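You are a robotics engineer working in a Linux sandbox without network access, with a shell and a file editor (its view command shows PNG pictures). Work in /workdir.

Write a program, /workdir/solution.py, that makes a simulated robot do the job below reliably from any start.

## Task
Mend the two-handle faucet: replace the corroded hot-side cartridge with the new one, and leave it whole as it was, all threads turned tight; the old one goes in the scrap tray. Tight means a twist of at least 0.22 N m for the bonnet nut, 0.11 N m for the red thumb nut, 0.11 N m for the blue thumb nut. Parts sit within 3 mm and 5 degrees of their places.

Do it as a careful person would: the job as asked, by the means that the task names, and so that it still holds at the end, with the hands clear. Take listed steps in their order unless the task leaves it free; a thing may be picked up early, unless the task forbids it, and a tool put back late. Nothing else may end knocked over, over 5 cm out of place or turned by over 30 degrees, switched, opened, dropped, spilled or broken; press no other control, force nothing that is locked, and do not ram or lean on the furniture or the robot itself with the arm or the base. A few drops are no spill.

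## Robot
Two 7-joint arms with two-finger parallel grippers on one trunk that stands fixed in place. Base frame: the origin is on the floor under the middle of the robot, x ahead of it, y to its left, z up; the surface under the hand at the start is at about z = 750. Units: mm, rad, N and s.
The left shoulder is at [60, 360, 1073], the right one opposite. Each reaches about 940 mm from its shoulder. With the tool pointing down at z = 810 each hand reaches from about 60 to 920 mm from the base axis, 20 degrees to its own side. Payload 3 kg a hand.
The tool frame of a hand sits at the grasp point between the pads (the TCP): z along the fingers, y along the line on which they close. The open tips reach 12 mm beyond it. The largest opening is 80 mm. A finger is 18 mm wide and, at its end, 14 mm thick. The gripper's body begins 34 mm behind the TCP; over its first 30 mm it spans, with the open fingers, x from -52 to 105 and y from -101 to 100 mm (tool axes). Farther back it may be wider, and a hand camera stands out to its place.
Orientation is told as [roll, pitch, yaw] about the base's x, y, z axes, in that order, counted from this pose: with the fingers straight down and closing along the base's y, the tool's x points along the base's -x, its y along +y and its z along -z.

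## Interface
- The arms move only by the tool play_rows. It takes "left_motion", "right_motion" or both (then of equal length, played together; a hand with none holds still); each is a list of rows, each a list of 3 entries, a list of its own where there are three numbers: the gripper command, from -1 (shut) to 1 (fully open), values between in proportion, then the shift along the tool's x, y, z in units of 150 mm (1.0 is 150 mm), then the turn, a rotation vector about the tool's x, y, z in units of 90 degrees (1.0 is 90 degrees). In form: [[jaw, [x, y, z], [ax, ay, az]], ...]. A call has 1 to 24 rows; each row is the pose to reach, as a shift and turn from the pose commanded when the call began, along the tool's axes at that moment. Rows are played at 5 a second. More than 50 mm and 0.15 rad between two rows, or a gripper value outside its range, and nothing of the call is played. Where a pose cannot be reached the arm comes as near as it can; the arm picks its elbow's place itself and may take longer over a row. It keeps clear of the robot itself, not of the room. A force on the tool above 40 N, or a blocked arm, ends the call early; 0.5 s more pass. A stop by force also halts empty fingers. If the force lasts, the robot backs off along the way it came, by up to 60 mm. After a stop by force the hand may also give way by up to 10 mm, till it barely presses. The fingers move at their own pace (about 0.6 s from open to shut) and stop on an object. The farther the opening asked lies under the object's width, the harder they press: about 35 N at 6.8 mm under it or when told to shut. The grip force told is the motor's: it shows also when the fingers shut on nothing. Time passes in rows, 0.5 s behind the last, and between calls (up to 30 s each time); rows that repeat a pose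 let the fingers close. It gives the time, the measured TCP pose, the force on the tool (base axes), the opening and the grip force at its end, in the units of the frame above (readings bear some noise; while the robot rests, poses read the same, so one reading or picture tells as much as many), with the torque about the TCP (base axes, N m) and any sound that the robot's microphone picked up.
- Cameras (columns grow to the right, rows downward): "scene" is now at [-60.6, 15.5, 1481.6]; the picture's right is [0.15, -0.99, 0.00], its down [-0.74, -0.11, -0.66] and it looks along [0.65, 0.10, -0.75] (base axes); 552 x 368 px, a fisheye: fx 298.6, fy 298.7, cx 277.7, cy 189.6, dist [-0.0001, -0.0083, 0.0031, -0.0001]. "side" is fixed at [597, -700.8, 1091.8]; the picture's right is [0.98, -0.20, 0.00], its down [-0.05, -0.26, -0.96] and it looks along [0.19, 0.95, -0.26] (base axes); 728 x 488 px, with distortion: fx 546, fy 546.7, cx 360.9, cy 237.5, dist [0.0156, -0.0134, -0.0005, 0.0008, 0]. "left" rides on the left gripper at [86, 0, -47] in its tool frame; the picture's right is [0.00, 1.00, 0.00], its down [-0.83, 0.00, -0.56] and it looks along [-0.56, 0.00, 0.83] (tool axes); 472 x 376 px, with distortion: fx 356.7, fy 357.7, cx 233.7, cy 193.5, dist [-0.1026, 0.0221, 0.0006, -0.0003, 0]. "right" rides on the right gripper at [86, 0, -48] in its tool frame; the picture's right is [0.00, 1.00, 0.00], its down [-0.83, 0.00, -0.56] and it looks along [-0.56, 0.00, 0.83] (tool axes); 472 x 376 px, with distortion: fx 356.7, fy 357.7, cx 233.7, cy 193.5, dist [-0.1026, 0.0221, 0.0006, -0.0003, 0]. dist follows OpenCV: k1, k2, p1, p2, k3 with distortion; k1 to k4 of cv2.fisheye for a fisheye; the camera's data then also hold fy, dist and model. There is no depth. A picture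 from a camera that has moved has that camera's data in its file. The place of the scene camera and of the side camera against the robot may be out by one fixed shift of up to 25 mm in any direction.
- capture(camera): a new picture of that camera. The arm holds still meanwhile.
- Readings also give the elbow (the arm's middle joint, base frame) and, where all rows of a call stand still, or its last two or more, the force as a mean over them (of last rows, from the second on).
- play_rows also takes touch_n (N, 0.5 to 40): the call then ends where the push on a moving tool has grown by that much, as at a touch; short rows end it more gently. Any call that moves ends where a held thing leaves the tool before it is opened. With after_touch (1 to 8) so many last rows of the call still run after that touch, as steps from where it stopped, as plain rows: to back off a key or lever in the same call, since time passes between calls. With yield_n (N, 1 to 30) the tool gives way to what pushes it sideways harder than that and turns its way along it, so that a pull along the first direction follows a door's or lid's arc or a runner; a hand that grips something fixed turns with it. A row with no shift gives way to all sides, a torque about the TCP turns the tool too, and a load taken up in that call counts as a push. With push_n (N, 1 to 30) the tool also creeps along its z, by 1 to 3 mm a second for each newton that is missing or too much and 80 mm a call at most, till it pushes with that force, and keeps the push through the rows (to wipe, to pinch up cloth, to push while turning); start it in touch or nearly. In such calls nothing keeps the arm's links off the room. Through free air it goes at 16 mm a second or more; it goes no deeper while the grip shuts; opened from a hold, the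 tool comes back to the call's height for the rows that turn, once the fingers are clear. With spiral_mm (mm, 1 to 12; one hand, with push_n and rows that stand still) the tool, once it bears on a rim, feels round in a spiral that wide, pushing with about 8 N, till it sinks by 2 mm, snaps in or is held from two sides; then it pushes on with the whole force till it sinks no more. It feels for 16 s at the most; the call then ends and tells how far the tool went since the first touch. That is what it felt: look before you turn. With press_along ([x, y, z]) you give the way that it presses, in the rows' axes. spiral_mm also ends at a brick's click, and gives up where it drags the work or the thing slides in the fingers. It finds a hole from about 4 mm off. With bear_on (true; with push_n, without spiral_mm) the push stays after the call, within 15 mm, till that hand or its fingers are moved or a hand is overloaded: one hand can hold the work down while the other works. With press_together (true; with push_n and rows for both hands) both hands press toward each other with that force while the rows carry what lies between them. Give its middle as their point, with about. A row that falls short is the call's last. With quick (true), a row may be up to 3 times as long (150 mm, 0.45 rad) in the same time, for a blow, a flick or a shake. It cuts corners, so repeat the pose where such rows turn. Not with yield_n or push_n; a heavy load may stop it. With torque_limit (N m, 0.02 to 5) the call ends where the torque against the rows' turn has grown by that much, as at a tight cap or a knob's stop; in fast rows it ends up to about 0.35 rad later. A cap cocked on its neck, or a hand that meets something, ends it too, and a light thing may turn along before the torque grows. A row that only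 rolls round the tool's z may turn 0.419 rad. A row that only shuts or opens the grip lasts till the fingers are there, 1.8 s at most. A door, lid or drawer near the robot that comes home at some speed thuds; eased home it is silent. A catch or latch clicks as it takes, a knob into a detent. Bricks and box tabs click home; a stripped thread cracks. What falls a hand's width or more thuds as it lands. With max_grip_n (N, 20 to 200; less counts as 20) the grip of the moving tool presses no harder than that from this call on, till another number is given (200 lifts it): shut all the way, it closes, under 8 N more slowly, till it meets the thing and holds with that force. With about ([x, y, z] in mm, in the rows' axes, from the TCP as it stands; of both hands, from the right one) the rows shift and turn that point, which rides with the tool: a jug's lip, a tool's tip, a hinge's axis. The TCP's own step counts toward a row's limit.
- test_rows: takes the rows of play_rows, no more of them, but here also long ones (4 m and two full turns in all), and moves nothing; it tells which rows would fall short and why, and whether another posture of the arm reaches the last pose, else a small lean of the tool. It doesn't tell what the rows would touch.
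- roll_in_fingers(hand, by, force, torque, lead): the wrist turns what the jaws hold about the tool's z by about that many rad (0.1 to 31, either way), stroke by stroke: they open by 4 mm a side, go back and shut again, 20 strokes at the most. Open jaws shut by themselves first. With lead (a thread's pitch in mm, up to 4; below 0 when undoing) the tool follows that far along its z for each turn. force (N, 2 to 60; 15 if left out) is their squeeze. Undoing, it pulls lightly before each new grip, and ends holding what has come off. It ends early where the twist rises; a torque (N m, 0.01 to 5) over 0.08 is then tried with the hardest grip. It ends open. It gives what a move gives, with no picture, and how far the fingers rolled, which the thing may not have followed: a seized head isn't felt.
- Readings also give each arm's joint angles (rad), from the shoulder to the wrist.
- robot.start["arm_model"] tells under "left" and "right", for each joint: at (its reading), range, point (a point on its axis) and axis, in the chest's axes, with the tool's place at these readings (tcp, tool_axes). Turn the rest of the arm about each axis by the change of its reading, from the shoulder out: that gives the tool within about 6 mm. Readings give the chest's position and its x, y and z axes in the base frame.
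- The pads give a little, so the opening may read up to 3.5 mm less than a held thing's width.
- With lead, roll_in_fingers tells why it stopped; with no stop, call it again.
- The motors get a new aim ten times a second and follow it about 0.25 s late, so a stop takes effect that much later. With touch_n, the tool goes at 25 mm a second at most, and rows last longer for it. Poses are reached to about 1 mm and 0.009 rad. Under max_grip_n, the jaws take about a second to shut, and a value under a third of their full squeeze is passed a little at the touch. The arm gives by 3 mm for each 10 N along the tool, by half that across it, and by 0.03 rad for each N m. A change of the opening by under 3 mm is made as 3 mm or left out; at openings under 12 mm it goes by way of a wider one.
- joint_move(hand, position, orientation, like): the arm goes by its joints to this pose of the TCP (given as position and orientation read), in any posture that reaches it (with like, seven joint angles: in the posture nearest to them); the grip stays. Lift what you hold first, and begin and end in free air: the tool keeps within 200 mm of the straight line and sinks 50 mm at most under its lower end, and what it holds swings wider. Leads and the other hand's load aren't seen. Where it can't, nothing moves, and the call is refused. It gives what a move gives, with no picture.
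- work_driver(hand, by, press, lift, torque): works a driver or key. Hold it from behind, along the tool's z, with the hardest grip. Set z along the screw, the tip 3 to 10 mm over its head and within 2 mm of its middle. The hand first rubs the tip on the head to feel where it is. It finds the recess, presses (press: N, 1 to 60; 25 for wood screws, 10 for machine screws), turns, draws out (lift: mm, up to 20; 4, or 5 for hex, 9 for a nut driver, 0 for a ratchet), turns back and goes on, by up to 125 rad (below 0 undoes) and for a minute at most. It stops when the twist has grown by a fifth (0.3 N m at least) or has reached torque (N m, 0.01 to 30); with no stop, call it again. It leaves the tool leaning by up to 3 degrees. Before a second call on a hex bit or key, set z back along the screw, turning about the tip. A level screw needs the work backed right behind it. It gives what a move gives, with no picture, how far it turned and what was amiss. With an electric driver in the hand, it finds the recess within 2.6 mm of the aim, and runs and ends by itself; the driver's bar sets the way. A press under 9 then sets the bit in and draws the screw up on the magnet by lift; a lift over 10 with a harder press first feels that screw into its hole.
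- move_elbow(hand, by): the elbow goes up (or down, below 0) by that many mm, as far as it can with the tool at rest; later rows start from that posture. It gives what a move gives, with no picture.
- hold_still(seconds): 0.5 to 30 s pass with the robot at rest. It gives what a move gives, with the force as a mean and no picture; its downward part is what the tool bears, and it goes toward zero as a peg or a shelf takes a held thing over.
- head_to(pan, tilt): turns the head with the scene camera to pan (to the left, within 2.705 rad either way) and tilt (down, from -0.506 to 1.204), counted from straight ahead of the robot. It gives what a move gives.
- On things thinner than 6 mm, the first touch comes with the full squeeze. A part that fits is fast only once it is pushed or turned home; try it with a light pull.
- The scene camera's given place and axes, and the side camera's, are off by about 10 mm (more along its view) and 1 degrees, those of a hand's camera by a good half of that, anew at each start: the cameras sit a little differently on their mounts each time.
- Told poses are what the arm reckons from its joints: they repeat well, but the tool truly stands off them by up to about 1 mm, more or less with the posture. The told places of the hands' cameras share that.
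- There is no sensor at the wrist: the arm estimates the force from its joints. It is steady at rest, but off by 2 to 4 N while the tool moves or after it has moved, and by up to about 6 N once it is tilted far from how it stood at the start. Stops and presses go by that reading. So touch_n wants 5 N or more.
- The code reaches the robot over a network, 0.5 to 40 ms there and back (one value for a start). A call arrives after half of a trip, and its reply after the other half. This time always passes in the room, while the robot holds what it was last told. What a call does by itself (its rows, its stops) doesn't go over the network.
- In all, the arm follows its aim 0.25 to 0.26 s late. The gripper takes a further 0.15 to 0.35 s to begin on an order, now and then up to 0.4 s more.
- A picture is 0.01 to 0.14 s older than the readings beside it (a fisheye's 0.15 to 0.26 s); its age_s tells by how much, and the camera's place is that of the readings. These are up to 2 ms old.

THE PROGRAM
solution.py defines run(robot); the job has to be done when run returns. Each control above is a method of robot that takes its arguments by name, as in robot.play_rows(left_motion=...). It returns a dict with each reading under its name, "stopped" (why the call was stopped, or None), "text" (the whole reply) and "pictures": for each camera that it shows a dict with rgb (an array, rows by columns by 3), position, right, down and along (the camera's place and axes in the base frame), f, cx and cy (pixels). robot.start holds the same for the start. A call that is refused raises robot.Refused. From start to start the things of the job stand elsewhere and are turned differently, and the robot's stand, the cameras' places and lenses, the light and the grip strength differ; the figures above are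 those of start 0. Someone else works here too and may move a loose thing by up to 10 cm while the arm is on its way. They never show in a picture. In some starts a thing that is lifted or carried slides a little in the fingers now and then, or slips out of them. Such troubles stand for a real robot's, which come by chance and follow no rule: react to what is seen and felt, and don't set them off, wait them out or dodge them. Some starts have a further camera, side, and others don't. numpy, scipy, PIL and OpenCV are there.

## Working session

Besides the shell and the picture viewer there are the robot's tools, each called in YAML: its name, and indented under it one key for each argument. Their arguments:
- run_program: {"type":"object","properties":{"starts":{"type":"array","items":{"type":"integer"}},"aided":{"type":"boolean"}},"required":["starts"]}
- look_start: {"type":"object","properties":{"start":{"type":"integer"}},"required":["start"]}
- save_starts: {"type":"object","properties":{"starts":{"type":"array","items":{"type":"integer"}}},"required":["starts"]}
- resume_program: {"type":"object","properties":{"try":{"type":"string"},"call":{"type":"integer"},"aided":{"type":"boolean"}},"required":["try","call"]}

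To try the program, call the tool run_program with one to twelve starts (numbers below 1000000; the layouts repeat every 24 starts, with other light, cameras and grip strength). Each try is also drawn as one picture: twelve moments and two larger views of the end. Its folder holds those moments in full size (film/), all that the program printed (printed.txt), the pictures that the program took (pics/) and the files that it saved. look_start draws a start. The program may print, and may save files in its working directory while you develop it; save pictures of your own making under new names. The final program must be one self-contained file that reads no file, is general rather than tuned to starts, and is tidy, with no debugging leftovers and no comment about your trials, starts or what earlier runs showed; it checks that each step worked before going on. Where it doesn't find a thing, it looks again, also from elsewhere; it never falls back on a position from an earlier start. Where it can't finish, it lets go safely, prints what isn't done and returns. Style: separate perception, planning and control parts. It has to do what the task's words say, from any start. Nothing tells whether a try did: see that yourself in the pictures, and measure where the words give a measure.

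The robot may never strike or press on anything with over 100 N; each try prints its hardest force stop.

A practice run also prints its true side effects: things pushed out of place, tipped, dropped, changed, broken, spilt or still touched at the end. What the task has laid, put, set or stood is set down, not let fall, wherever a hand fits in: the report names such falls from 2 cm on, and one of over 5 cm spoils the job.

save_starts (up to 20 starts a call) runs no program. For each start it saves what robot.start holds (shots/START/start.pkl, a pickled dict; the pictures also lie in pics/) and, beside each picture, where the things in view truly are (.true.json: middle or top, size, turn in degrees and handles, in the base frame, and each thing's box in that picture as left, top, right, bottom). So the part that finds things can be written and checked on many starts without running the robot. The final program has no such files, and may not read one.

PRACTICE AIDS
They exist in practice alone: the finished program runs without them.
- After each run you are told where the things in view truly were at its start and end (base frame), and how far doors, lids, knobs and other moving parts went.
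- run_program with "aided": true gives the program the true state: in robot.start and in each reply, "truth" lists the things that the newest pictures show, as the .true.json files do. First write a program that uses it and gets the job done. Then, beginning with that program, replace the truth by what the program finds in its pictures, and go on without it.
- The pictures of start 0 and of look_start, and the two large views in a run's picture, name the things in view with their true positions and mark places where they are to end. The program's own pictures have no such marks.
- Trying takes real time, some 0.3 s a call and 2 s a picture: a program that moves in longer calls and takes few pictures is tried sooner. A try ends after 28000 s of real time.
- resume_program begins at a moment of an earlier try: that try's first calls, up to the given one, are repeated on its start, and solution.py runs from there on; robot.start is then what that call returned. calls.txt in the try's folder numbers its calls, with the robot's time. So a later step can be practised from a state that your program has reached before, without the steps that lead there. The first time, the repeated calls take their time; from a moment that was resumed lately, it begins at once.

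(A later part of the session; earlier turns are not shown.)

```bash
cd /workdir; ls; ls src dev; wc -l src/*; cat dev/build.sh; cat dev/drops.py; cat dev/hook.py
```

```text
__pycache__
dev
pics
runs
shots
solution.py
src
src_013
src_020
start0
tab.py
dev:
5_job_old.py
base.py
build.sh
cover.py
drops.py
ds.py
e1.py
e2.py
e3.py
e4.py
e5.py
e6.py
e7.py
e8.py
exp1.py
exp2.py
exp3.py
exp4.py
exp5.py
exp6.py
hook.py
kin.py
lg.sh
mock.py
mont.py
mz.py
p14.py
per0.py
pr.sh
t1.py
t10.py
t11.py
t12.py
t2.py
t3.py
t4.py
t5.out
t5.py
t6.py
t7.py
t8.py
t9.py
tools.py
v1.py
v2.py
v3.py

src:
1_model.py
2_perception.py
3_planning.py
4_control.py
5_scout.py
6_fitter.py
7_job.py
  221 src/1_model.py
  309 src/2_perception.py
  371 src/3_planning.py
  232 src/4_control.py
  177 src/5_scout.py
  229 src/6_fitter.py
   94 src/7_job.py
 1633 total
cd /workdir; cat src/[1-9]_*.py > solution.py; [ "$1" = final ] || cat dev/hook.py >> solution.py; python3 -m py_compile solution.py && wc -l solution.py
import sys, pickle, ast
tab = ast.literal_eval(sys.argv[1])
sc = {round(pickle.load(open(f'/workdir/shots/{s}/start.pkl','rb'))['left_position'][0],1): v for s, v in tab.items()}
assert len(sc)==len(tab)
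open('/workdir/solution.py','a').write(open('/workdir/dev/exp6.py').read().replace('SCENARIOS', repr(sc)))


# ---------------- development hook ----------------
import pickle as _pk, time as _time, traceback as _tb, functools as _ft, json as _json
np.set_printoptions(precision=1, suppress=True, linewidth=200)
_S = dict(n=0, t=0.0, calls=0, truth={}, depth=0, job=None)
_T0 = _time.time()
def _log(*a): print(f"{_S['t']:6.1f} #{_S['calls']}", *a, flush=True)
def _key(t): return t['name'] + ('' if t['name'] not in ('trim cover', 'faucet handle') else '*' if _cold(t) else '')
def _cold(t):
    b = _S['truth'].get('blue thumb nut')
    return b is not None and np.hypot(t['centre'][0] - b[0], t['centre'][1] - b[1]) < 8
_WATCH = ('two-handle', 'new cart', 'corroded', 'trim', 'faucet handle', 'bonnet', 'red th', 'blue th', 'scrap', 'spares')
def _truth(r, quiet=False):
    out = []
    for t in sorted(r.get('truth') or [], key=lambda t: not t['name'].startswith('blue')):
        if t['name'].startswith(_WATCH) and 'centre' in t:
            v = (*t['centre'], t['yaw'], t.get('tilt') or 0); k = _key(t); o = _S['truth'].get(k)
            if o is None or max(abs(a - b) for a, b in zip(o, v)) >= 2:
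                _S['truth'][k] = v; out.append(f"{k[:9]}({v[0]:.0f},{v[1]:.0f},{v[2]:.0f} y{v[3]:.0f} t{v[4]:.0f})")
    if out and not quiet: _log('   T', ' '.join(out))
class _Robot:
    def __init__(s, r): s._r = r; s.start = r.start; s.Refused = r.Refused; _truth(r.start)
    def __getattr__(s, name):
        f = getattr(s._r, name)
        def g(**k):
            r = f(**k); _S['calls'] += 1; _S['t'] = r.get('clock', _S['t']); _S['last'] = r if 'clock' in r and name != 'test_rows' else _S.get('last', r)
            ex = [l[:260] for l in r['text'].split('\n') if l and not l.startswith(('left_', 'right_', 'chest', 'head', 'clock', 'stops so far'))
                  and 'as much as was asked' not in l and 'joints allow' not in l and name not in ('capture', 'test_rows')]
            if ex: _log('   !', name, *ex)
            if name == 'capture':
                _S['n'] += 1; j = _S['job']; a = (j.left if k['camera'] == 'left' else j.right).arm
                _pk.dump(dict(pic=r['pictures'][k['camera']], mount=a.mount, tcp=a.tcp, axes=a.axes, gap=a.gap, held=a.held and a.held.part.name, truth=r.get('truth'), t=_S['t']), open(f"p{_S['n']:03d}.pkl", 'wb'))
                _truth(r)
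            elif _S['job'] and (_S['job'].left.arm.held or _S['job'].right.arm.held) and not _S.get('hush'): _truth(r)
            return r
        return g
def _fmt(x):
    if isinstance(x, (Part, Vessel)): return x.name
    if isinstance(x, Arm): return x.side[0].upper()
    if isinstance(x, (Fitter, Scout)): return x.arm.side[0].upper()
    if isinstance(x, Shape): return f"S{len(x.pieces)}{x.colour}"
    if isinstance(x, Lie): return f"Lie{x.middle}l{x.lean:.0f}b{bearing(x.axis):.0f}"
    if isinstance(x, Grasp): return f"G({x.part.name},{_fmt(x.pose)},w{x.width:.0f}/{x.opening:.0f})"
    if isinstance(x, (float, np.floating)): return f"{x:.2f}"
    if isinstance(x, tuple): return '(' + ','.join(map(_fmt, x)) + ')'
    if isinstance(x, Pose): return f"P{x.point}y{x.yaw:.0f}t{x.tilt:.0f}"
    if isinstance(x, (View, Calibration, Job, list, partial)) or hasattr(x, '__next__'): return ''
    return str(x)
def _trace(owner, name, extra=None, hush=False):
    f = getattr(owner, name) if not isinstance(owner, dict) else owner[name]
    @_ft.wraps(f)
    def g(*a, **k):
        old = _S.get('hush'); _S['hush'] = old or hush
        try: r = f(*a, **k)
        except Trouble as e: _log('  X', name, type(e).__name__, e); raise
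        finally: _S['hush'] = old
        _log('  ', name, ' '.join(map(_fmt, a)), '->', _fmt(r), extra(*a) if extra else '')
        if hush: _truth(_S['last'])
        return r
    if isinstance(owner, dict): owner[name] = g
    else: setattr(owner, name, g)
def _st(a):
    r = _S['last']; return f"pt={a.point} e={a.point-a.pose.point} gap={a.gap} F={np.array(r.get(a.side+'_ft_force', 0))}"
_trace(globals(), 'best_match', lambda *a: f"p{_S['n']}")
_trace(globals(), 'best_lie', lambda *a: f"p{_S['n']}")
_trace(globals(), 'spot_vessel')
_trace(Calibration, 'finish', lambda c, z: f"mount={c.mount[:3]} {np.degrees(c.mount[3:])} foot={c.foot}")
for _n in ('sink', 'pulls_free', 'spiral_in', 'stroke', 'drag'): _trace(Arm, _n, lambda a, *r: _st(a), hush=True)
for _n in ('close_on', 'insert'): _trace(Fitter, _n, lambda f, *r: _st(f.arm) + f" off={np.array(f.arm.pose.offset)}")
_trace(Fitter, 'set_down', lambda f, *r: _fmt(f.arm.pose))
_trace(Scout, 'feel_top')
_trace(Scout, 'search')
_steps = Job.steps
def _logged_steps(self):
    _S['job'] = self
    def wrap(n, f):
        def g(): _log('STEP', n, f"rt={_time.time()-_T0:.0f}"); f()
        return g
    return [(n, wrap(n, f)) for n, f in _steps(self)]
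Job.steps = _logged_steps
_run = run
def run(robot):
    try: _run(_Robot(robot))
    except Exception: _tb.print_exc(); print(_tb.format_exc())
    _log('END', f"rt={_time.time()-_T0:.0f}"); print(' ' * 2500)
```

```bash
cd /workdir; cat src/1_model.py src/2_perception.py
```

```text
"""Replaces the hot-side cartridge of a two-handle faucet.

Lengths are in mm and angles in degrees, in the robot's base frame, unless a name says otherwise.
"""
from dataclasses import dataclass, replace
from functools import partial
from itertools import chain, islice, product

import cv2
import numpy as np
from scipy.optimize import least_squares
from scipy.spatial.transform import Rotation

UP = np.array([0.0, 0.0, 1.0])


def heading(yaw):
    return np.array([np.cos(np.radians(yaw)), np.sin(np.radians(yaw)), 0.0])


def bearing(vector):
    return float(np.degrees(np.arctan2(vector[1], vector[0])))


def at_height(point, z):
    return np.array([point[0], point[1], z])


def ring(radius, height, count=72):
    angle = np.arange(count) * 2 * np.pi / count
    return np.column_stack([radius * np.cos(angle), radius * np.sin(angle), np.full(count, height)])


def leaning(lean, yaw):
    """The rotation that turns by yaw and leans the upright by that much toward it."""
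    return Rotation.from_euler("yz", [lean, yaw], degrees=True).as_matrix()


class Trouble(Exception):
    """A step has not worked."""


# ======================================================================================
# The faucet and its parts
# ======================================================================================

ROUGH_TABLE_HEIGHT = 750.0
FAUCET_HEIGHT = 133.0
HANDLES_APART = 204.0
STEM_SHOULDER, STEM_TIP = 110.0, 123.5      # over the table, with the cartridge fitted


@dataclass(frozen=True)
class Shape:
    """A round thing: convex pieces from the top down, each made of rings (radius, height)."""
    pieces: tuple
    colour: str = ""
    underside: tuple = ()   # the pieces from the foot up, for a view from below

    @property
    def rings(self):
        return np.array([ring for piece in self.pieces for ring in piece])

    @property
    def radius(self):
        return self.rings[:, 0].max()

    @property
    def height(self):
        return self.rings[:, 1].max()

    def depth(self, axis):
        """How far the thing reaches down from its middle when its axis points this way."""
        radii, heights = self.rings.T
        return np.max(radii * np.hypot(*axis[:2]) - (heights - self.height / 2) * axis[2])


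@dataclass(frozen=True)
class Lie:
    """How a shape lies: where its middle is and how it is turned from the upright."""
    shape: Shape
    middle: np.ndarray
    turn: np.ndarray

    @classmethod
    def upright(cls, shape, foot):
        return cls(shape, foot + shape.height / 2 * UP, np.eye(3))

    @property
    def axis(self):
        return self.turn[:, 2]

    @property
    def foot(self):
        return self.middle - self.shape.height / 2 * self.axis

    @property
    def lean(self):
        return float(np.degrees(np.arccos(np.clip(self.axis[2], -1, 1))))

    @property
    def stands(self):
        return self.lean < 1

    @property
    def points(self):
        return self.foot + np.vstack([ring(*level, 12) for level in self.shape.rings]) @ self.turn.T

    def moved(self, shift):
        return replace(self, middle=self.middle + shift)

    def changed(self, change):
        """Shifted by the first three numbers, tipped by the last two (rad)."""
        tip = Rotation.from_rotvec(np.append(change[3:], 0)).as_matrix()
        return Lie(self.shape, self.middle + change[:3], self.turn @ tip)


@dataclass(frozen=True)
class Part:
    name: str
    shape: Shape
    standing: Shape         # the edges that show best when it stands by itself
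    fitted: Shape           # and when it is the topmost part on the faucet
    level: float            # of its foot over the table, when fitted
    grip: float             # where the fingers take it, over its foot
    width: float            # between the pads
    tilt: float = 0.0       # of the hand, so that the palm clears the stem
    pitch: float = 0.0
    turns: float = 0.0
    flats: int = 0

    @property
    def opening(self):
        return self.width + 15

    @property
    def slender(self):
        return self.shape.height > 4 * self.shape.radius

    @property
    def most_tilt(self):
        """Of a hand that sets the part down; beyond it the gripper's body would keep it off the table."""
        return 85.0 if self.slender else 60.0

    @property
    def thread(self):
        """How much higher it sits when it is screwed off."""
        return self.pitch * self.turns


@dataclass(frozen=True)
class Vessel:
    name: str
    colour: str
    side: float
    floor: float
    rim: float


def circle(radius, height):
    return ((radius, height),)


def cylinder(radius, low, high):
    return ((radius, low), (radius, high))


def stem(level, hidden):
    """The stem's pieces for a part whose foot is at `level` and which hides `hidden` mm of it."""
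    shoulder, tip = STEM_SHOULDER - level, STEM_TIP - level
    thread = cylinder(2.9, max(hidden, shoulder), tip)
    shank = cylinder(5.9, hidden, shoulder - 1.4) + circle(4.5, shoulder)
    return (thread, shank) if hidden < shoulder else (thread,)


def thumb_nut(colour):
    body = cylinder(10.7, 0.0, 14.3) + circle(8.05, 17.0)
    shape = Shape((circle(8.05, 17.0), body), colour, (circle(3.3, 0.0), body))
    plain = Shape((body,), colour)
    return Part(f"{colour} thumb nut", shape, plain, plain, 116.0, 16.0, 21.1, pitch=1.0, turns=3.0, flats=8)


def cartridge(name, colour):
    pieces = stem(52.0, 19.4) + (cylinder(12.0, 17.0, 19.4), cylinder(10.3, 0.0, 17.0))
    upper = Shape(stem(52.0, 19.4) + (cylinder(12.0, 18.5, 19.4),), colour)
    in_socket = Shape(stem(52.0, 19.4) + (circle(12.0, 19.4) + cylinder(13.7, 6.0, 16.5),), colour)
    return Part(name, Shape(pieces, colour, pieces[::-1]), upper, in_socket, 52.0, 48.0, 11.3)


def handle():
    body = cylinder(21.6, 0.0, 26.5)
    shape = Shape((circle(3.7, 26.5), body), "white", (circle(6.2, 0.0), body))
    return Part("handle", shape, shape, Shape(stem(89.0, 26.5) + (body,), "white"), 89.0, 21.0, 42.8)


def trim_cover():
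    hole, top, edge = circle(6.7, 33.3), circle(18.9, 33.3), circle(24.4, 27.5)
    body = circle(24.4, 0.0) + edge + top
    shape = Shape((hole, top, top + edge, body), "", (circle(20.3, 0.0), circle(24.4, 0.0), body))
    return Part("trim cover", shape, Shape((hole, top, edge)), Shape(stem(52.0, 33.3) + (top, edge)),
                52.0, 22.0, 48.5, tilt=40.0)


def bonnet_nut():
    body = cylinder(17.5, 0.0, 18.0)
    shape = Shape((circle(6.2, 18.0), body), "brass", (circle(14.2, 0.0), body))
    return Part("bonnet nut", shape, shape, Shape(stem(58.0, 18.0) + (body,), "brass"),
                58.0, 13.5, 35.0, tilt=40.0, pitch=1.5, turns=3.0, flats=12)


def socket():
    shape = Shape((circle(11.1, 16.5), circle(13.7, 16.5), cylinder(13.7, 0.0, 16.5)), "brass")
    return Part("socket", shape, shape, shape, 52.0, 0.0, 0.0)


RED_NUT, BLUE_NUT = thumb_nut("red"), thumb_nut("blue")
OLD_CARTRIDGE, NEW_CARTRIDGE = cartridge("old cartridge", "green"), cartridge("new cartridge", "brass")
HANDLE, COVER, BONNET, SOCKET = handle(), trim_cover(), bonnet_nut(), socket()
PARTS = (RED_NUT, BLUE_NUT, OLD_CARTRIDGE, NEW_CARTRIDGE, HANDLE, COVER, BONNET, SOCKET)
DISH = Vessel("spares dish", "blue", 100.0, 4.0, 14.0)
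TRAY = Vessel("scrap tray", "red", 130.0, 4.0, 22.0)


# ======================================================================================
# Perception
# ======================================================================================

PATCH = 50.0
COLOURS = {
    "": lambda r, g, b, mid: r > 0,
    "red": lambda r, g, b, mid: (r > 1.8 * g) & (r > 1.8 * b) & (g < 1.3 * b),
    "blue": lambda r, g, b, mid: (b > 1.35 * r) & (b > 1.1 * g),
    "green": lambda r, g, b, mid: (g > 1.15 * r) & (g > b),
    "brass": lambda r, g, b, mid: (g > 1.5 * b) & (r < 1.6 * g) & (r > 0.9 * g),
    "white": lambda r, g, b, mid: (r < 1.3 * b) & (b < 1.2 * r) & (g > 1.15 * mid),
}


class View:
    """A picture of a hand camera. `mount` is the camera's error: a shift and a turn (rad)."""

    def __init__(self, picture, mount):
        self.picture = picture
        self.focal = np.array([picture["f"], picture.get("fy", picture["f"])])
        self.middle = np.array([picture["cx"], picture["cy"]])
        self.dist = np.asarray(picture.get("dist", np.zeros(5)), float)
        self.set_mount(mount)

        self.rgb = cv2.GaussianBlur(picture["rgb"].astype(np.float32), (0, 0), 0.8)
        red, green, blue = np.moveaxis(self.rgb, 2, 0)
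        mid = float(np.median(green))
        self.tones = np.dstack([(red + green + blue) / 6, red - green, green - blue])
        soft = cv2.GaussianBlur(self.tones, (0, 0), 0.9)
        du, dv = (cv2.Sobel(soft, cv2.CV_32F, *order) / 8 for order in ((1, 0), (0, 1)))
        self.edges = np.dstack([(du * du).sum(2), (du * dv).sum(2), (dv * dv).sum(2)])
        self.broad_edges = cv2.GaussianBlur(self.edges, (0, 0), 1.6)
        self.grain = 3 * float(np.median(self.edges[..., 0] + self.edges[..., 2]))
        self.masks = {colour: test(red + 3, green + 3, blue + 3, mid) for colour, test in COLOURS.items()}

    def set_mount(self, mount):
        told = np.column_stack([self.picture[axis] for axis in ("right", "down", "along")])
        self.place = self.picture["position"] + told @ mount[:3]
        self.axes = told @ Rotation.from_rotvec(mount[3:]).as_matrix()

    def project(self, points):
        local = (points - self.place) @ self.axes
        x, y = np.moveaxis(local[..., :2] / np.maximum(local[..., 2:], 1.0), -1, 0)
        k1, k2, p1, p2, k3 = self.dist
        rr = np.minimum(x * x + y * y, 1.5)
        gain = 1 + rr * (k1 + rr * (k2 + rr * k3))
        u = x * gain + 2 * p1 * x * y + p2 * (rr + 2 * x * x)
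        v = y * gain + p1 * (rr + 2 * y * y) + 2 * p2 * x * y
        return np.stack([u, v], -1) * self.focal + self.middle

    def on_level(self, pixels, z):
        """Where the rays through the pixels meet the level plane at height z."""
        flat = (np.reshape(pixels, (-1, 1, 2)) - self.middle) / self.focal
        flat = cv2.undistortPoints(flat, np.eye(3), self.dist)[:, 0]
        rays = np.column_stack([flat, np.ones(len(flat))]) @ self.axes.T
        return self.place + rays * ((z - self.place[2]) / np.minimum(rays[:, 2], -1e-3))[:, None]

    def shows(self, pixels):
        rows, columns = self.rgb.shape[:2]
        return np.all((pixels >= 2) & (pixels < (columns - 3, rows - 3)), axis=-1)


def sample(image, pixels):
    u, v = np.moveaxis(pixels.astype(np.float32), -1, 0)
    return cv2.remap(image, u, v, cv2.INTER_LINEAR, borderMode=cv2.BORDER_REPLICATE)


def outline(view, shape, foot, turn=np.eye(3), spacing=2.0):
    """Points (from the foot) on the shape's visible edges, and the edges' normals in the picture."""
    from_below = (view.place - foot) @ turn[:, 2] < shape.height / 2
    points, normals, nearer = [], [], []
    for piece in shape.underside if from_below else shape.pieces:
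        corners = np.vstack([ring(*level) for level in piece]) @ turn.T
        pixels = view.project(foot + corners)
        hull = cv2.convexHull(pixels.astype(np.float32), returnPoints=False)[:, 0]
        hull = np.append(hull, hull[0])
        run = np.append(0, np.cumsum(np.linalg.norm(np.diff(pixels[hull], axis=0), axis=1)))
        marks = np.linspace(0, run[-1], int(np.clip(run[-1] / spacing, 12, 400)), endpoint=False)
        own = np.column_stack([np.interp(marks, run, corners[hull, k]) for k in range(3)])
        line = view.project(foot + own)
        along = np.roll(line, -1, 0) - np.roll(line, 1, 0)
        outward = along[:, ::-1] * (1, -1) / (np.hypot(*along.T)[:, None] + 1e-6)
        free = np.ones(len(line), bool)
        for other, out in nearer:
            free &= (line @ out.T - np.sum(other * out, axis=1)).max(1) > 1
        points.append(own[free])
        normals.append(outward[free])
        nearer.append((line, outward))
    return np.vstack(points), np.vstack(normals)


def edge_support(view, points, normals, feet, broad=False):
    """For each foot, the share of the outline that lies along edges of the picture."""
    pixels = view.project(feet[:, None] + points)
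    uu, uv, vv = np.moveaxis(sample(view.broad_edges if broad else view.edges, pixels), -1, 0)
    nu, nv = normals.T
    across = uu * nu * nu + 2 * uv * nu * nv + vv * nv * nv
    along = uu + vv - across
    return np.mean(view.shows(pixels) * across / (across + 4 * along + view.grain), axis=1)


def colour_share(view, shape, foot, turn=np.eye(3)):
    """The share of the shape's image that has the shape's colour."""
    inside = np.zeros(view.rgb.shape[:2], np.uint8)
    for piece in shape.pieces:
        pixels = view.project(foot + np.vstack([ring(*level, 24) for level in piece]) @ turn.T)
        cv2.fillConvexPoly(inside, cv2.convexHull(np.round(pixels).astype(np.int32)), 1)
    return float(view.masks[shape.colour][inside > 0].mean()) if inside.any() else 0.0


def edge_errors(view, shape, foot, reach, turn=np.eye(3)):
    """Pairs the outline with the edges within `reach` pixels; gives their distances for any pose."""
    points, normals = outline(view, shape, foot, turn)
    pixels = view.project(foot + points)
    steps = np.arange(-reach - 0.5, reach + 0.75, 0.25)
    tones = sample(view.tones, pixels[:, None] + steps[:, None] * normals[:, None])
    slope = np.linalg.norm(tones[:, 4:] - tones[:, :-4], axis=2)
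    peak = slope.max(1)
    crest = np.maximum(slope - 0.7 * peak[:, None], 0) + 1e-9
    edges = pixels + (crest @ steps[2:-2] / crest.sum(1))[:, None] * normals
    weight = view.shows(pixels) * peak ** 2 / (peak ** 2 + 4 * view.grain)
    return lambda foot, new_turn=turn: weight * np.sum(
        (view.project(foot + points @ turn @ new_turn.T) - edges) * normals, axis=1)


def refine(view, shape, foot):
    for reach in (3, 2):
        errors = edge_errors(view, shape, foot, reach)
        xy = least_squares(lambda xy: np.append(errors(np.append(xy, foot[2])), 0.1 * (xy - foot[:2])),
                           foot[:2], loss="soft_l1", f_scale=0.5).x
        foot = np.append(xy, foot[2])
    return foot


def best_match(view, shape, guess, span):
    """The best place within `span` of the guess for the shape's foot, and its edge support."""
    tiles = int(np.ceil(span / 20))
    half = span / tiles
    middles = (np.arange(tiles) * 2 + 1) * half - span
    candidates = []
    for middle in (guess + (x, y, 0) for x in middles for y in middles):
        corners = middle + shape.height / 2 * UP + ring(1.4 * half, 0.0, 8)
        if not view.shows(view.project(np.vstack([corners, corners.mean(0)]))).any():
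            continue
        step = 1.5 * np.linalg.norm(middle + shape.height * UP - view.place) / view.focal[0]
        offsets = np.linspace(-half, half, int(2 * half / step) + 2)
        feet = middle + np.array([(x, y, 0) for x in offsets for y in offsets])
        support = edge_support(view, *outline(view, shape, middle, spacing=4.0), feet)
        candidates.append((support.max(), feet[support.argmax()]))
    best = (guess, 0.0)
    for _, foot in sorted(candidates, key=lambda candidate: -candidate[0])[:8]:
        if colour_share(view, shape, foot) > 0.2:
            foot = refine(view, shape, foot)
            support = edge_support(view, *outline(view, shape, foot), foot[None])[0]
            best = max(best, (foot, support), key=lambda match: match[1])
    return best


def shifted_supports(view, lie, shifts):
    """A coarse edge support for the lie, at each of these shifts."""
    edges = outline(view, lie.shape, lie.foot, lie.turn, spacing=4.0)
    return edge_support(view, *edges, lie.foot + shifts, broad=True)


def lie_support(views, lie):
    colour = np.mean([colour_share(view, lie.shape, lie.foot, lie.turn) for view in views])
    edges = [edge_support(view, *outline(view, lie.shape, lie.foot, lie.turn), lie.foot[None]) for view in views]
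    return min(colour / 0.3, 1) * float(np.mean(edges))


def refine_lie(views, lie):
    for reach in (5, 3, 2):
        errors = [edge_errors(view, lie.shape, lie.foot, reach, lie.turn) for view in views]

        def residuals(change):
            new = lie.changed(change)
            return np.concatenate([change * (0.1, 0.1, 0.1, 2, 2), *(error(new.foot, new.turn) for error in errors)])

        lie = lie.changed(least_squares(residuals, np.zeros(5), loss="soft_l1", f_scale=0.5,
                                        x_scale=(1, 1, 1, 0.05, 0.05), max_nfev=8).x)
    return lie


def spread(rated, most, apart=15.0):
    """The best of the rated lies, with no more than a few at any one place."""
    lies = []
    for _, lie in sorted(rated, key=lambda pair: -pair[0]):
        if sum(np.linalg.norm(lie.middle - other.middle) < apart for other in lies) < 6:
            lies.append(lie)
        if len(lies) == most:
            break
    return lies


def rough_lies(view, part, floors):
    """The lies that one view suggests for the part on square patches of floor (their middles)."""
    leans = (0, 25, 50, 75, 99) if part.slender else (0, 30, 90, 148, 180)
    turns = [leaning(lean, yaw) for lean in leans
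             for yaw in np.linspace(0, 360, 1 + int(24 * np.sin(np.radians(lean))), endpoint=False)]
    offsets = np.linspace(-PATCH / 2, PATCH / 2, 20)
    shifts = np.array([(x, y, 0) for x in offsets for y in offsets])
    coloured = cv2.blur(np.float32(view.masks[part.shape.colour]), (21, 21))
    rated = []
    for floor in floors:
        pixels = view.project(floor + shifts + part.shape.radius * UP)
        likely = shifts[view.shows(pixels) & (sample(coloured, pixels[None])[0] > 0.08)]
        for turn in turns if len(likely) else ():
            lie = Lie(part.shape, floor + part.shape.depth(turn[:, 2]) * UP, turn)
            support = shifted_supports(view, lie, likely)
            rated.append((support.max(), lie.moved(likely[support.argmax()])))
    return spread(rated, 60)


def best_lie(views, part, floors, allowed):
    """The allowed lie near these patches of floor that fits best in all the views, and its support."""
    rated = []
    for view in views:
        for lie in rough_lies(view, part, floors):
            ray = (lie.middle - view.place) / np.linalg.norm(lie.middle - view.place)
            shifts = np.arange(-70, 45, 1.5)[:, None] * ray
            support = sum(shifted_supports(other, lie, shifts) for other in views)
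            rated.append((support.max(), lie.moved(shifts[support.argmax()])))
    best = (None, 0.0)
    for lie in spread([pair for pair in rated if allowed(pair[1])], 18):
        lie = refine_lie(views, lie)
        flipped = refine_lie(views, lie.changed(np.array([0, 0, 0, np.pi, 0])))
        for lie in filter(allowed, (lie, flipped)):
            best = max(best, (lie, lie_support(views, lie)), key=lambda pair: pair[1])
    return best


def blobs(view, colour):
    """The convex outlines of the patches that have this colour, the largest first."""
    mask = cv2.morphologyEx(view.masks[colour].astype(np.uint8), cv2.MORPH_OPEN, np.ones((3, 3)))
    contours = cv2.findContours(mask, cv2.RETR_EXTERNAL, cv2.CHAIN_APPROX_SIMPLE)[0]
    hulls = sorted(map(cv2.convexHull, contours), key=cv2.contourArea, reverse=True)
    return [hull[:, 0].astype(np.float32) for hull in hulls if cv2.contourArea(hull) > 30]


def spot_thumb_nut(view, nut, table):
    """The foot of a thumb nut that sits on a handle anywhere in the view, or None."""
    rise = nut.level - HANDLE.level
    cap = tuple(tuple((r, z + rise) for r, z in piece) for piece in nut.fitted.pieces)
    capped_handle = Shape(cap + HANDLE.shape.pieces[-1:])
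    found = [(None, 0.55)]
    for hull in blobs(view, nut.shape.colour):
        centre = view.on_level(cv2.minEnclosingCircle(hull)[0], table + nut.level + 8)[0]
        area = cv2.contourArea(hull) * (np.linalg.norm(centre - view.place) / view.focal[0]) ** 2
        if 100 < area < 1000:
            foot, _ = best_match(view, nut.fitted, centre - 8 * UP, 8)
            found.append((foot, best_match(view, capped_handle, foot - rise * UP, 3)[1]))
    return max(found, key=lambda match: match[1])[0]


def spot_vessel(view, vessel, table):
    """The middle of the vessel's floor (or None), its yaw, and whether all of it is in view."""
    for hull in blobs(view, vessel.colour):
        rim = view.on_level(hull, table + vessel.rim)[:, :2].astype(np.float32)
        middle, sides, yaw = cv2.minAreaRect(rim)
        if min(sides) > 0.4 * vessel.side and 0.7 * vessel.side < max(sides) < 1.4 * vessel.side:
            whole = min(sides) > 0.9 * vessel.side and max(sides) < 1.25 * vessel.side
            return np.append(middle, table + vessel.floor), yaw, whole
    return None, 0.0, False


class Calibration:
    """Finds the error of a hand camera's mount, and an upright thing's foot, from several views."""
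    MOUNT_SPREAD = np.array([6.0, 6.0, 6.0, 0.01, 0.01, 0.01])

    def __init__(self, shape, foot):
        self.shape, self.foot, self.mount = shape, foot, np.zeros(6)
        self.sightings = []

    def add(self, view):
        """Looks for the thing in a further view, and takes the view in if it is there."""
        foot, support = best_match(view, self.shape, self.foot, 30 if len(self.sightings) < 3 else 10)
        if support < 0.3:
            return False
        middle = self.shape.height / 2 * UP
        self.sightings.append((view, view.project(foot + middle)))
        self._solve(lambda foot: [2 * (view.project(foot + middle) - pixel) for view, pixel in self.sightings])
        return True

    def finish(self, foot_height):
        """Fits the outline in all views, the foot's height being known. Gives the misfit in pixels."""
        rise = foot_height - self.foot[2]
        self.foot = self.foot + rise * UP
        told = self.sightings[0][0].axes
        self.mount = self.mount + np.append(rise * UP @ told, np.zeros(3))
        for reach in (4, 3, 2):
            for view, _ in self.sightings:
                view.set_mount(self.mount)
            errors = [edge_errors(view, self.shape, self.foot, reach) for view, _ in self.sightings]
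            self._solve(lambda foot: [0.5 * error(foot) for error in errors])
        return np.median([np.median(np.abs(error(self.foot))) for error in errors])

    def _solve(self, errors):
        def residuals(x):
            for view, _ in self.sightings:
                view.set_mount(x[:6])
            return np.concatenate([x[:6] / self.MOUNT_SPREAD, *errors(np.append(x[6:], self.foot[2]))])

        x = least_squares(residuals, np.append(self.mount, self.foot[:2]), loss="soft_l1",
                          x_scale=np.append(self.MOUNT_SPREAD, (5.0, 5.0))).x
        residuals(x)
        self.mount, self.foot = x[:6], np.append(x[6:], self.foot[2])
```

```bash
cd /workdir; cat src/3_planning.py
```

```text
# ======================================================================================
# Planning
# ======================================================================================

SLIDE = 22.0        # how far a held part may have slid down in the fingers
LEAST_TILT = -15.0  # beyond this the camera would be lower than the fingertips
STEEP = 45.0        # and beyond this, the gripper's body
SHUT_TIPS = 12.3    # how far the shut fingers reach beyond the tool's point


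@dataclass(frozen=True)
class Pose:
    """The hand leans by `tilt` toward `yaw`, away from its camera, and works about `point`.

    The point rides with the hand, at `offset` in the tool's frame; with a part, it is the part's
    foot. The yaw is not wrapped, as the wrist cannot go round.
    """
    point: np.ndarray
    yaw: float
    tilt: float = 0.0
    offset: tuple = (0.0, 0.0, 0.0)

    @property
    def axes(self):
        return leaning(self.tilt, self.yaw) @ np.diag([-1.0, 1.0, -1.0])

    @property
    def tcp(self):
        return self.point - self.axes @ self.offset

    def by(self, offset):
        """The same pose of the hand, told by another point."""
        return replace(self, point=self.tcp + self.axes @ offset, offset=tuple(offset))

    def about(self, point):
        return self.by((point - self.tcp) @ self.axes)

    def moved(self, shift):
        return replace(self, point=self.point + shift)

    def at(self, z):
        return replace(self, point=at_height(self.point, z))

    def toward(self, other, share):
        start = self.by(other.offset)
        return replace(other, **{name: getattr(start, name) * (1 - share) + getattr(other, name) * share
                                 for name in ("point", "yaw", "tilt")})

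    def hand(self, opening):
        """Points on the fingers, the palm, the wrist, the camera and the box opposite it."""
        fingers = [(x, side * (opening / 2 + y), z) for x in (-9, 9) for side in (-1, 1)
                   for y, z in ((0, 12), (14, 12), (0, 1), (16, 1), (0, -10), (20, -10), (26, -34))]
        palm = [(side * x, y, z) for side in (-1, 1) for y in np.linspace(-101, 101, 15)
                for x, z in ((7, -34), (20, -34), (26, -50), (33, -66), (33, -100))]
        wrist = [(x, y, z) for x, y, _ in ring(48.0, 0.0, 12) for z in (-110, -140, -170)]
        camera = [(x, y, z) for y in (-18, 0, 18)
                  for x, z in ((48, -72), (64, -46), (76, -36), (89, -26), (99, -39), (108, -52))]
        box = list(product((-38, -52), (-22, -7, 7, 22), (-44, -90)))
        return self.tcp + np.array(fingers + palm + wrist + camera + box) @ self.axes.T


def path(start, goal, step):
    """Poses from start to goal, spaced as the rows of a call may be."""
    distance = np.linalg.norm(goal.point - start.by(goal.offset).point)
    angle = np.hypot(goal.yaw - start.yaw, goal.tilt - start.tilt)
    only_rolls = start.tilt == goal.tilt == 0 and distance < 1.5
    count = int(np.ceil(max(distance / step, angle / (23.0 if only_rolls else 8.0), 1) - 1e-6))
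    return [start.toward(goal, (k + 1) / count) for k in range(count)]


def through(corners, step):
    return [pose for start, goal in zip(corners, corners[1:]) for pose in path(start, goal, step)]


def viewpoint(target, yaw, tilt, z):
    """The pose at height z from which the camera has the target ahead of the fingers."""
    pose = Pose(at_height(target, z), yaw, tilt)
    camera = pose.tcp + pose.axes @ (86.0, 0.0, -47.0)
    ray = pose.axes @ (-0.62, 0.0, 0.78)
    seen = camera + ray * (target[2] - camera[2]) / ray[2]
    shift = (target - seen) @ heading(yaw)
    return pose.moved((shift if tilt else min(shift, 0.0)) * heading(yaw))


@dataclass(frozen=True)
class Grasp:
    """How the hand takes a part: its pose about the part's foot, and the part's turn in it."""
    part: Part
    pose: Pose
    turn: np.ndarray
    width: float
    opening: float

    @classmethod
    def for_work(cls, part, foot, yaw):
        """The grasp with which the part is taken off the faucet and put on it."""
        pose = Pose(foot + part.grip * UP, yaw, part.tilt, (0.0, 0.0, part.tilt / 10)).about(foot)
        return cls(part, pose, pose.axes.T, part.width, part.opening)

    def lie(self, pose):
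        """How the part lies when the hand that holds it has this pose."""
        turn = pose.axes @ self.turn
        return Lie(self.part.shape, pose.point + self.part.shape.height / 2 * turn[:, 2], turn)

    def release(self, most_tilt):
        """The hand's tilt that stands the part up, or else lays it flat; and a measure of what is left."""
        tilts = np.arange(LEAST_TILT, most_tilt + 1)
        up = np.column_stack([np.sin(np.radians(tilts)), 0 * tilts, -np.cos(np.radians(tilts))])
        leans = np.degrees(np.arccos(np.clip(up @ self.turn[:, 2], -1, 1)))
        left = np.minimum(leans, 40 + np.abs(leans - 90)) + 0.02 * np.abs(tilts)
        return tilts[left.argmin()], left.min()


@dataclass(frozen=True)
class Block:
    """An obstacle from the table up to `top`: a rectangle, grown all round by `rounding`."""
    middle: np.ndarray
    top: float
    rounding: float
    yaw: float = 0.0
    half: tuple = (0.0, 0.0)

    def distance(self, points):
        apart = np.abs((points - self.middle) @ np.column_stack([heading(self.yaw), heading(self.yaw + 90)]))
        return np.linalg.norm(np.maximum(apart - self.half, 0), axis=-1) - self.rounding


class Bench:
    """What stands where, and where there is room for the hand."""

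    def __init__(self):
        self.table = ROUGH_TABLE_HEIGHT
        self.hot = self.cold = None                     # the axes of the two sides
        self.stack = [SOCKET, OLD_CARTRIDGE, BONNET, COVER, HANDLE, RED_NUT]    # on the hot side
        self.slack = dict.fromkeys(PARTS, 0.0)          # how far each nut is backed off its seat
        self.lies = {}                                  # of the loose parts
        self.astray = set()                             # the loose parts whose lie is in doubt
        self.vessels = {}                               # the floor of each, as a block
        self.blocked = []                               # what has been felt but not seen
        self.barred = []                                # the grasps' poses that the hand could not get to

    # ---- the faucet ----

    @property
    def along(self):
        return bearing(self.hot - self.cold)

    def place(self, left, front):
        """The place on the table so far to the hot side, and to the front, of the faucet's middle."""
        middle = at_height((self.hot + self.cold) / 2, self.table)
        return middle + left * heading(self.along) + front * heading(self.along + 90)

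    def side_of(self, point):
        """1 on the hot side of the spout, -1 on the cold side."""
        return np.sign((point - self.place(0, 0)) @ heading(self.along))

    def seat(self, part):
        """Where the part's foot is when it is on the faucet."""
        axis = self.cold if part is BLUE_NUT else self.hot
        return at_height(axis, self.table + part.level + self.slack[part])

    def on_faucet(self, part):
        return part is BLUE_NUT or part in self.stack

    def work_yaw(self, part):
        """The yaw at which the left hand has room for this part at the faucet."""
        return self.along + {BONNET: 25, COVER: 0, OLD_CARTRIDGE: -180, NEW_CARTRIDGE: -180}.get(part, -90)

    def narrows(self):
        """The heights, from the top down, at which a part that is put on may catch."""
        if self.stack[-1] is SOCKET:
            return [self.seat(SOCKET)[2] + SOCKET.shape.height]
        return [self.table + STEM_TIP, self.table + STEM_SHOULDER]

    # ---- the loose parts ----

    def note_taken(self, part):
        self.lies.pop(part, None)
        self.astray.discard(part)

    def note_fitted(self, part):
        self.note_taken(part)
        self.stack.append(part)

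    def note_set_down(self, part, lie, doubtful):
        self.lies[part] = self.settled(lie)
        if doubtful or not lie.stands:
            self.astray.add(part)

    def settled(self, lie):
        """The lie, made exact if it is nearly that of a part which stands on a floor."""
        floor = self.floor_under(lie.foot)
        return Lie.upright(lie.shape, floor) if lie.lean < 10 and abs(lie.foot[2] - floor[2]) < 4 else lie

    def could_lie(self, part, lie):
        """Whether this may be the part, and not its twin on the cold side or another loose part."""
        others = [self.lies[other] for other in self.lies if other is not part and other not in self.astray]
        return (lie.points[:, 2].min() > self.table - 6 and np.hypot(*(lie.middle - self.cold)[:2]) > 25
                and all(np.linalg.norm(lie.middle - other.middle) > 15 for other in others))

    def lies_in(self, part, vessel):
        floor, points = self.vessels[vessel], self.lies[part].points
        return floor.distance(points).max() < 8 and points[:, 2].min() < floor.top + 5

    def search_places(self, last):
        places = [self.place(left, front) for left, front in product((-220, 0, 220), (150, -60))]
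        return [self.floor_under(last), *sorted(places, key=lambda place: np.linalg.norm(place - last))]

    def patches(self, place):
        """The middles of the patches around the place on which a part could lie."""
        grid = [at_height(place, self.table) + (PATCH * x, PATCH * y, 0) for x, y in product(range(-2, 3), repeat=2)]
        raised = [patch + 44 * UP for patch in grid if self.floors()[0].distance(patch) < PATCH / 2]
        return [*grid, *raised, at_height(self.hot, self.table + 90)]

    # ---- obstacles ----

    def floors(self):
        """The things that a part may stand on."""
        return [Block(self.place(0, 0), self.table + 36, 0, self.along, (150, 55)),
                Block(self.place(0, 0), self.table + 52, 30, self.along, (102, 0)), *self.vessels.values()]

    def floor_under(self, point):
        return at_height(point, max([self.table] + [b.top for b in self.floors() if b.distance(point) <= 0]))

    def blocks(self, without=None):
        blocks = [*self.floors(), *self.blocked,
                  Block(self.place(0, 0), self.table + 131, 20),
                  Block(self.place(0, 68), self.table + 131, 10, self.along, (0, 66)),
                  Block(self.cold, self.table + FAUCET_HEIGHT, 25)]
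        blocks += [Block(self.hot, self.seat(part)[2] + height, radius)
                   for part in self.stack if part is not without for radius, height in part.shape.rings]
        for vessel, floor in self.vessels.items():
            blocks += [Block(floor.middle + (vessel.side / 2 - 1.5) * heading(yaw), self.table + vessel.rim,
                             1.5, yaw, (0, vessel.side / 2)) for yaw in floor.yaw + 90 * np.arange(4)]
        for part, lie in self.lies.items():
            if part is not without:
                length = np.hypot(*lie.axis[:2]) * part.shape.height / 2 * part.slender
                blocks.append(Block(lie.middle, lie.points[:, 2].max(), part.shape.radius + 2,
                                    bearing(lie.axis), (length, 0)))
        return blocks

    def rise(self, points, aside, without=None):
        """How far the points must be raised to clear all that comes within `aside` of them."""
        tops = np.full(len(points), self.table)
        for block in self.blocks(without):
            tops = np.maximum(tops, np.where(block.distance(points) < aside, block.top, 0))
        return np.max(tops - points[:, 2])

    # ---- routes ----

    def headroom(self, pose, held):
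        """How far the pose must be raised for a safe passage. A part is carried low."""
        if not held:
            return self.table + FAUCET_HEIGHT + 12 - pose.hand(80)[:, 2].min()
        hand, load = pose.hand(held.width), held.lie(pose).points
        return max(self.rise(hand, 8) + 10, self.rise(load, 12) + SLIDE, self.table + 42 - load[:, 2].min())

    def way_round(self, start, goal):
        """Corners that lead round the front of the spout, if that lies between the poses."""
        sides = [self.side_of(pose.point) for pose in (start, goal)]
        return [replace(start.toward(goal, share), point=at_height(self.place(40 * side, 175), start.point[2]))
                for side, share in zip(sides, (0.5, 0.7)) if sides[0] != sides[1]]

    def route(self, start, goal, held, drawn_in):
        """Poses up from the start and over all that is in the way; an empty hand goes on down to the goal.

        `drawn_in` brings a pose on the way within the arm's reach.
        """
        start = start.by(goal.offset)
        level, step = goal.at(start.point[2]), 16.0 if held else 40.0
        if not held and np.abs(level.hand(80) - start.hand(80)).max() < 10:
            return path(start, goal, 25)
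        poses = [start] + through([start, *(self.way_round(start, level) if held else ()), level], step)
        poses[1:-1] = map(drawn_in, poses[1:-1])
        heights = np.array([start.point[2] + self.headroom(pose, held) for pose in poses])
        heights[[0, -1]] = np.maximum(heights[[0, -1]], (start.point[2], goal.point[2]))
        run = np.cumsum([0] + [np.linalg.norm(a.point - b.point) for a, b in zip(poses, poses[1:])])
        heights = np.max(heights - 1.5 * np.maximum(np.abs(run[:, None] - run) - 16, 0), axis=1)
        poses = [pose.at(z) for pose, z in zip(poses, heights)]
        down = [] if held or heights[-1] - goal.point[2] < 0.1 else path(poses[-1], goal, 25)
        return path(start, poses[0], 12 if held else 20) + through(poses, 42) + down

    # ---- grasps and places ----

    def is_barred(self, pose):
        return any(np.abs(pose.hand(0) - other.hand(0)).max() < 30 for other in self.barred)

    def work_grasps(self, part, foot, low, high):
        """The work grasps of a standing part for which there is room, the usual one first."""
        usual = self.along if part.tilt else self.work_yaw(part)
        yaws = sorted(usual + 15 * np.arange(-18, 19), key=lambda yaw: abs(yaw - usual))
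        for aside, yaw in product((8, 4), yaws):
            grasp = Grasp.for_work(part, foot, yaw)
            fits_wrist = abs(yaw - usual) <= 60 if part.tilt else low <= yaw <= high
            if fits_wrist and self.rise(grasp.pose.hand(grasp.opening), aside, part) < -1:
                yield grasp

    def any_grasps(self, part, low, high):
        """Grasps of the part as it lies. Those that let the hand stand it up come first."""
        lie, height = self.lies[part], part.shape.height
        centre = lie.foot + (part.grip if part.slender or lie.lean < 20 else height / 2) * lie.axis
        yaws = low + (bearing(lie.axis) + 15 * np.arange(24) - low) % 360
        rated = []
        for yaw, tilt, (play, aside) in product(yaws[yaws <= high], (LEAST_TILT, 0, 20, 40, 60), ((15, 7), (8, 2))):
            askew = abs(lie.axis @ heading(yaw + 90))
            by_the_ends = askew > 0.9 and not part.slender
            if askew > (0.2 if part.slender else 0.5) and not by_the_ends:
                continue
            least = height if by_the_ends else part.width
            width = least if part.slender else max(least, np.ptp(lie.points @ heading(yaw + 90)))
            pose = Pose(centre, yaw, tilt)
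            rise = max(self.rise(pose.hand(width + play), aside, part) + 1.2, 0)
            round_side = abs(lie.axis[2]) < 0.7 and not by_the_ends
            if rise <= (10 if round_side else lie.points[:, 2].max() - centre[2] + 5):
                pose = pose.moved(rise * UP).about(lie.foot)
                grasp = Grasp(part, pose, pose.axes.T @ lie.turn, width, min(width + play, 80))
                flaws = rise + 0.15 * abs(tilt) + 3 * (width - least) - play
                rated.append((grasp.release(part.most_tilt)[1] + flaws, grasp))
        return [grasp for _, grasp in sorted(rated, key=lambda pair: pair[0])]

    def drags(self, part, low, high):
        """Pairs of poses between which the shut fingertips can draw the part toward the open table."""
        lie = self.lies[part]
        top = at_height(lie.middle, lie.points[:, 2].max())
        way = 50 * heading(bearing(self.place(180 * self.side_of(top), 135) - top))
        for tilt, yaw in product((0, LEAST_TILT, 15, 30, 45), np.arange(low, high, 10)):
            poses = [Pose(top + share * way, yaw, tilt, (0.0, 0.0, SHUT_TIPS)) for share in np.linspace(0, 1, 4)]
            if all(self.rise(pose.hand(0), 3, part) < -3 for pose in poses):
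                yield poses[0], poses[-1]

    def resting(self, held, floor, yaw, tilt):
        """The pose in which the held part, or else the hand, touches this place on a floor."""
        pose = replace(held.pose, yaw=yaw, tilt=tilt)
        lie = held.lie(pose)
        lowest = min(lie.points[:, 2].min(), pose.hand(held.opening)[:, 2].min())
        return pose.moved(floor - at_height(lie.middle, lowest))

    def has_room(self, held, pose):
        above = pose.moved(UP)
        return max(self.rise(held.lie(above).points, 13), self.rise(above.hand(held.opening), 10)) < 0

    def parking_yaws(self, held, tilt):
        """A steep hand leans toward the table's edge. A part that must lie is laid with its top that way."""
        if tilt > STEEP:
            return self.along - np.array([240, 215])
        lie = held.lie(replace(held.pose, tilt=tilt))
        if lie.lean > 45:
            return (held.pose.yaw + self.along + np.array([270, 225, 315]) - bearing(lie.axis)) % 360 - 180
        return [self.along if held.part.tilt else self.work_yaw(held.part)]

    def parking(self, held):
        """Poses that set the held part down in front of the faucet, as upright as the hand can."""
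        part = held.part
        tilt, _ = held.release(part.most_tilt)
        hot_side, cold_side = (product((165, 180) if tilt > STEEP else (135, 158, 180), lefts)
                               for lefts in (range(140, 341, 10), range(-100, -231, -10)))
        places = [*cold_side, *hot_side] if part is OLD_CARTRIDGE else [*hot_side, *cold_side]
        for yaws in (self.parking_yaws(held, tilt), [held.pose.yaw]):
            for (front, left), yaw in product(places, yaws):
                floor = self.place(left, front)
                pose, later = self.resting(held, floor, yaw, tilt), Grasp.for_work(part, floor, yaw)
                if self.has_room(held, pose) and (tilt > STEEP or self.has_room(later, later.pose)):
                    yield pose

    def places_in(self, vessel, held):
        """Poses that set the held part down in the middle of the vessel."""
        tilt, _ = held.release(-LEAST_TILT)
        for turn in (0, 45, -45, 90, -90):
            yield self.resting(held, self.vessels[vessel].middle, held.pose.yaw + turn, tilt)
```

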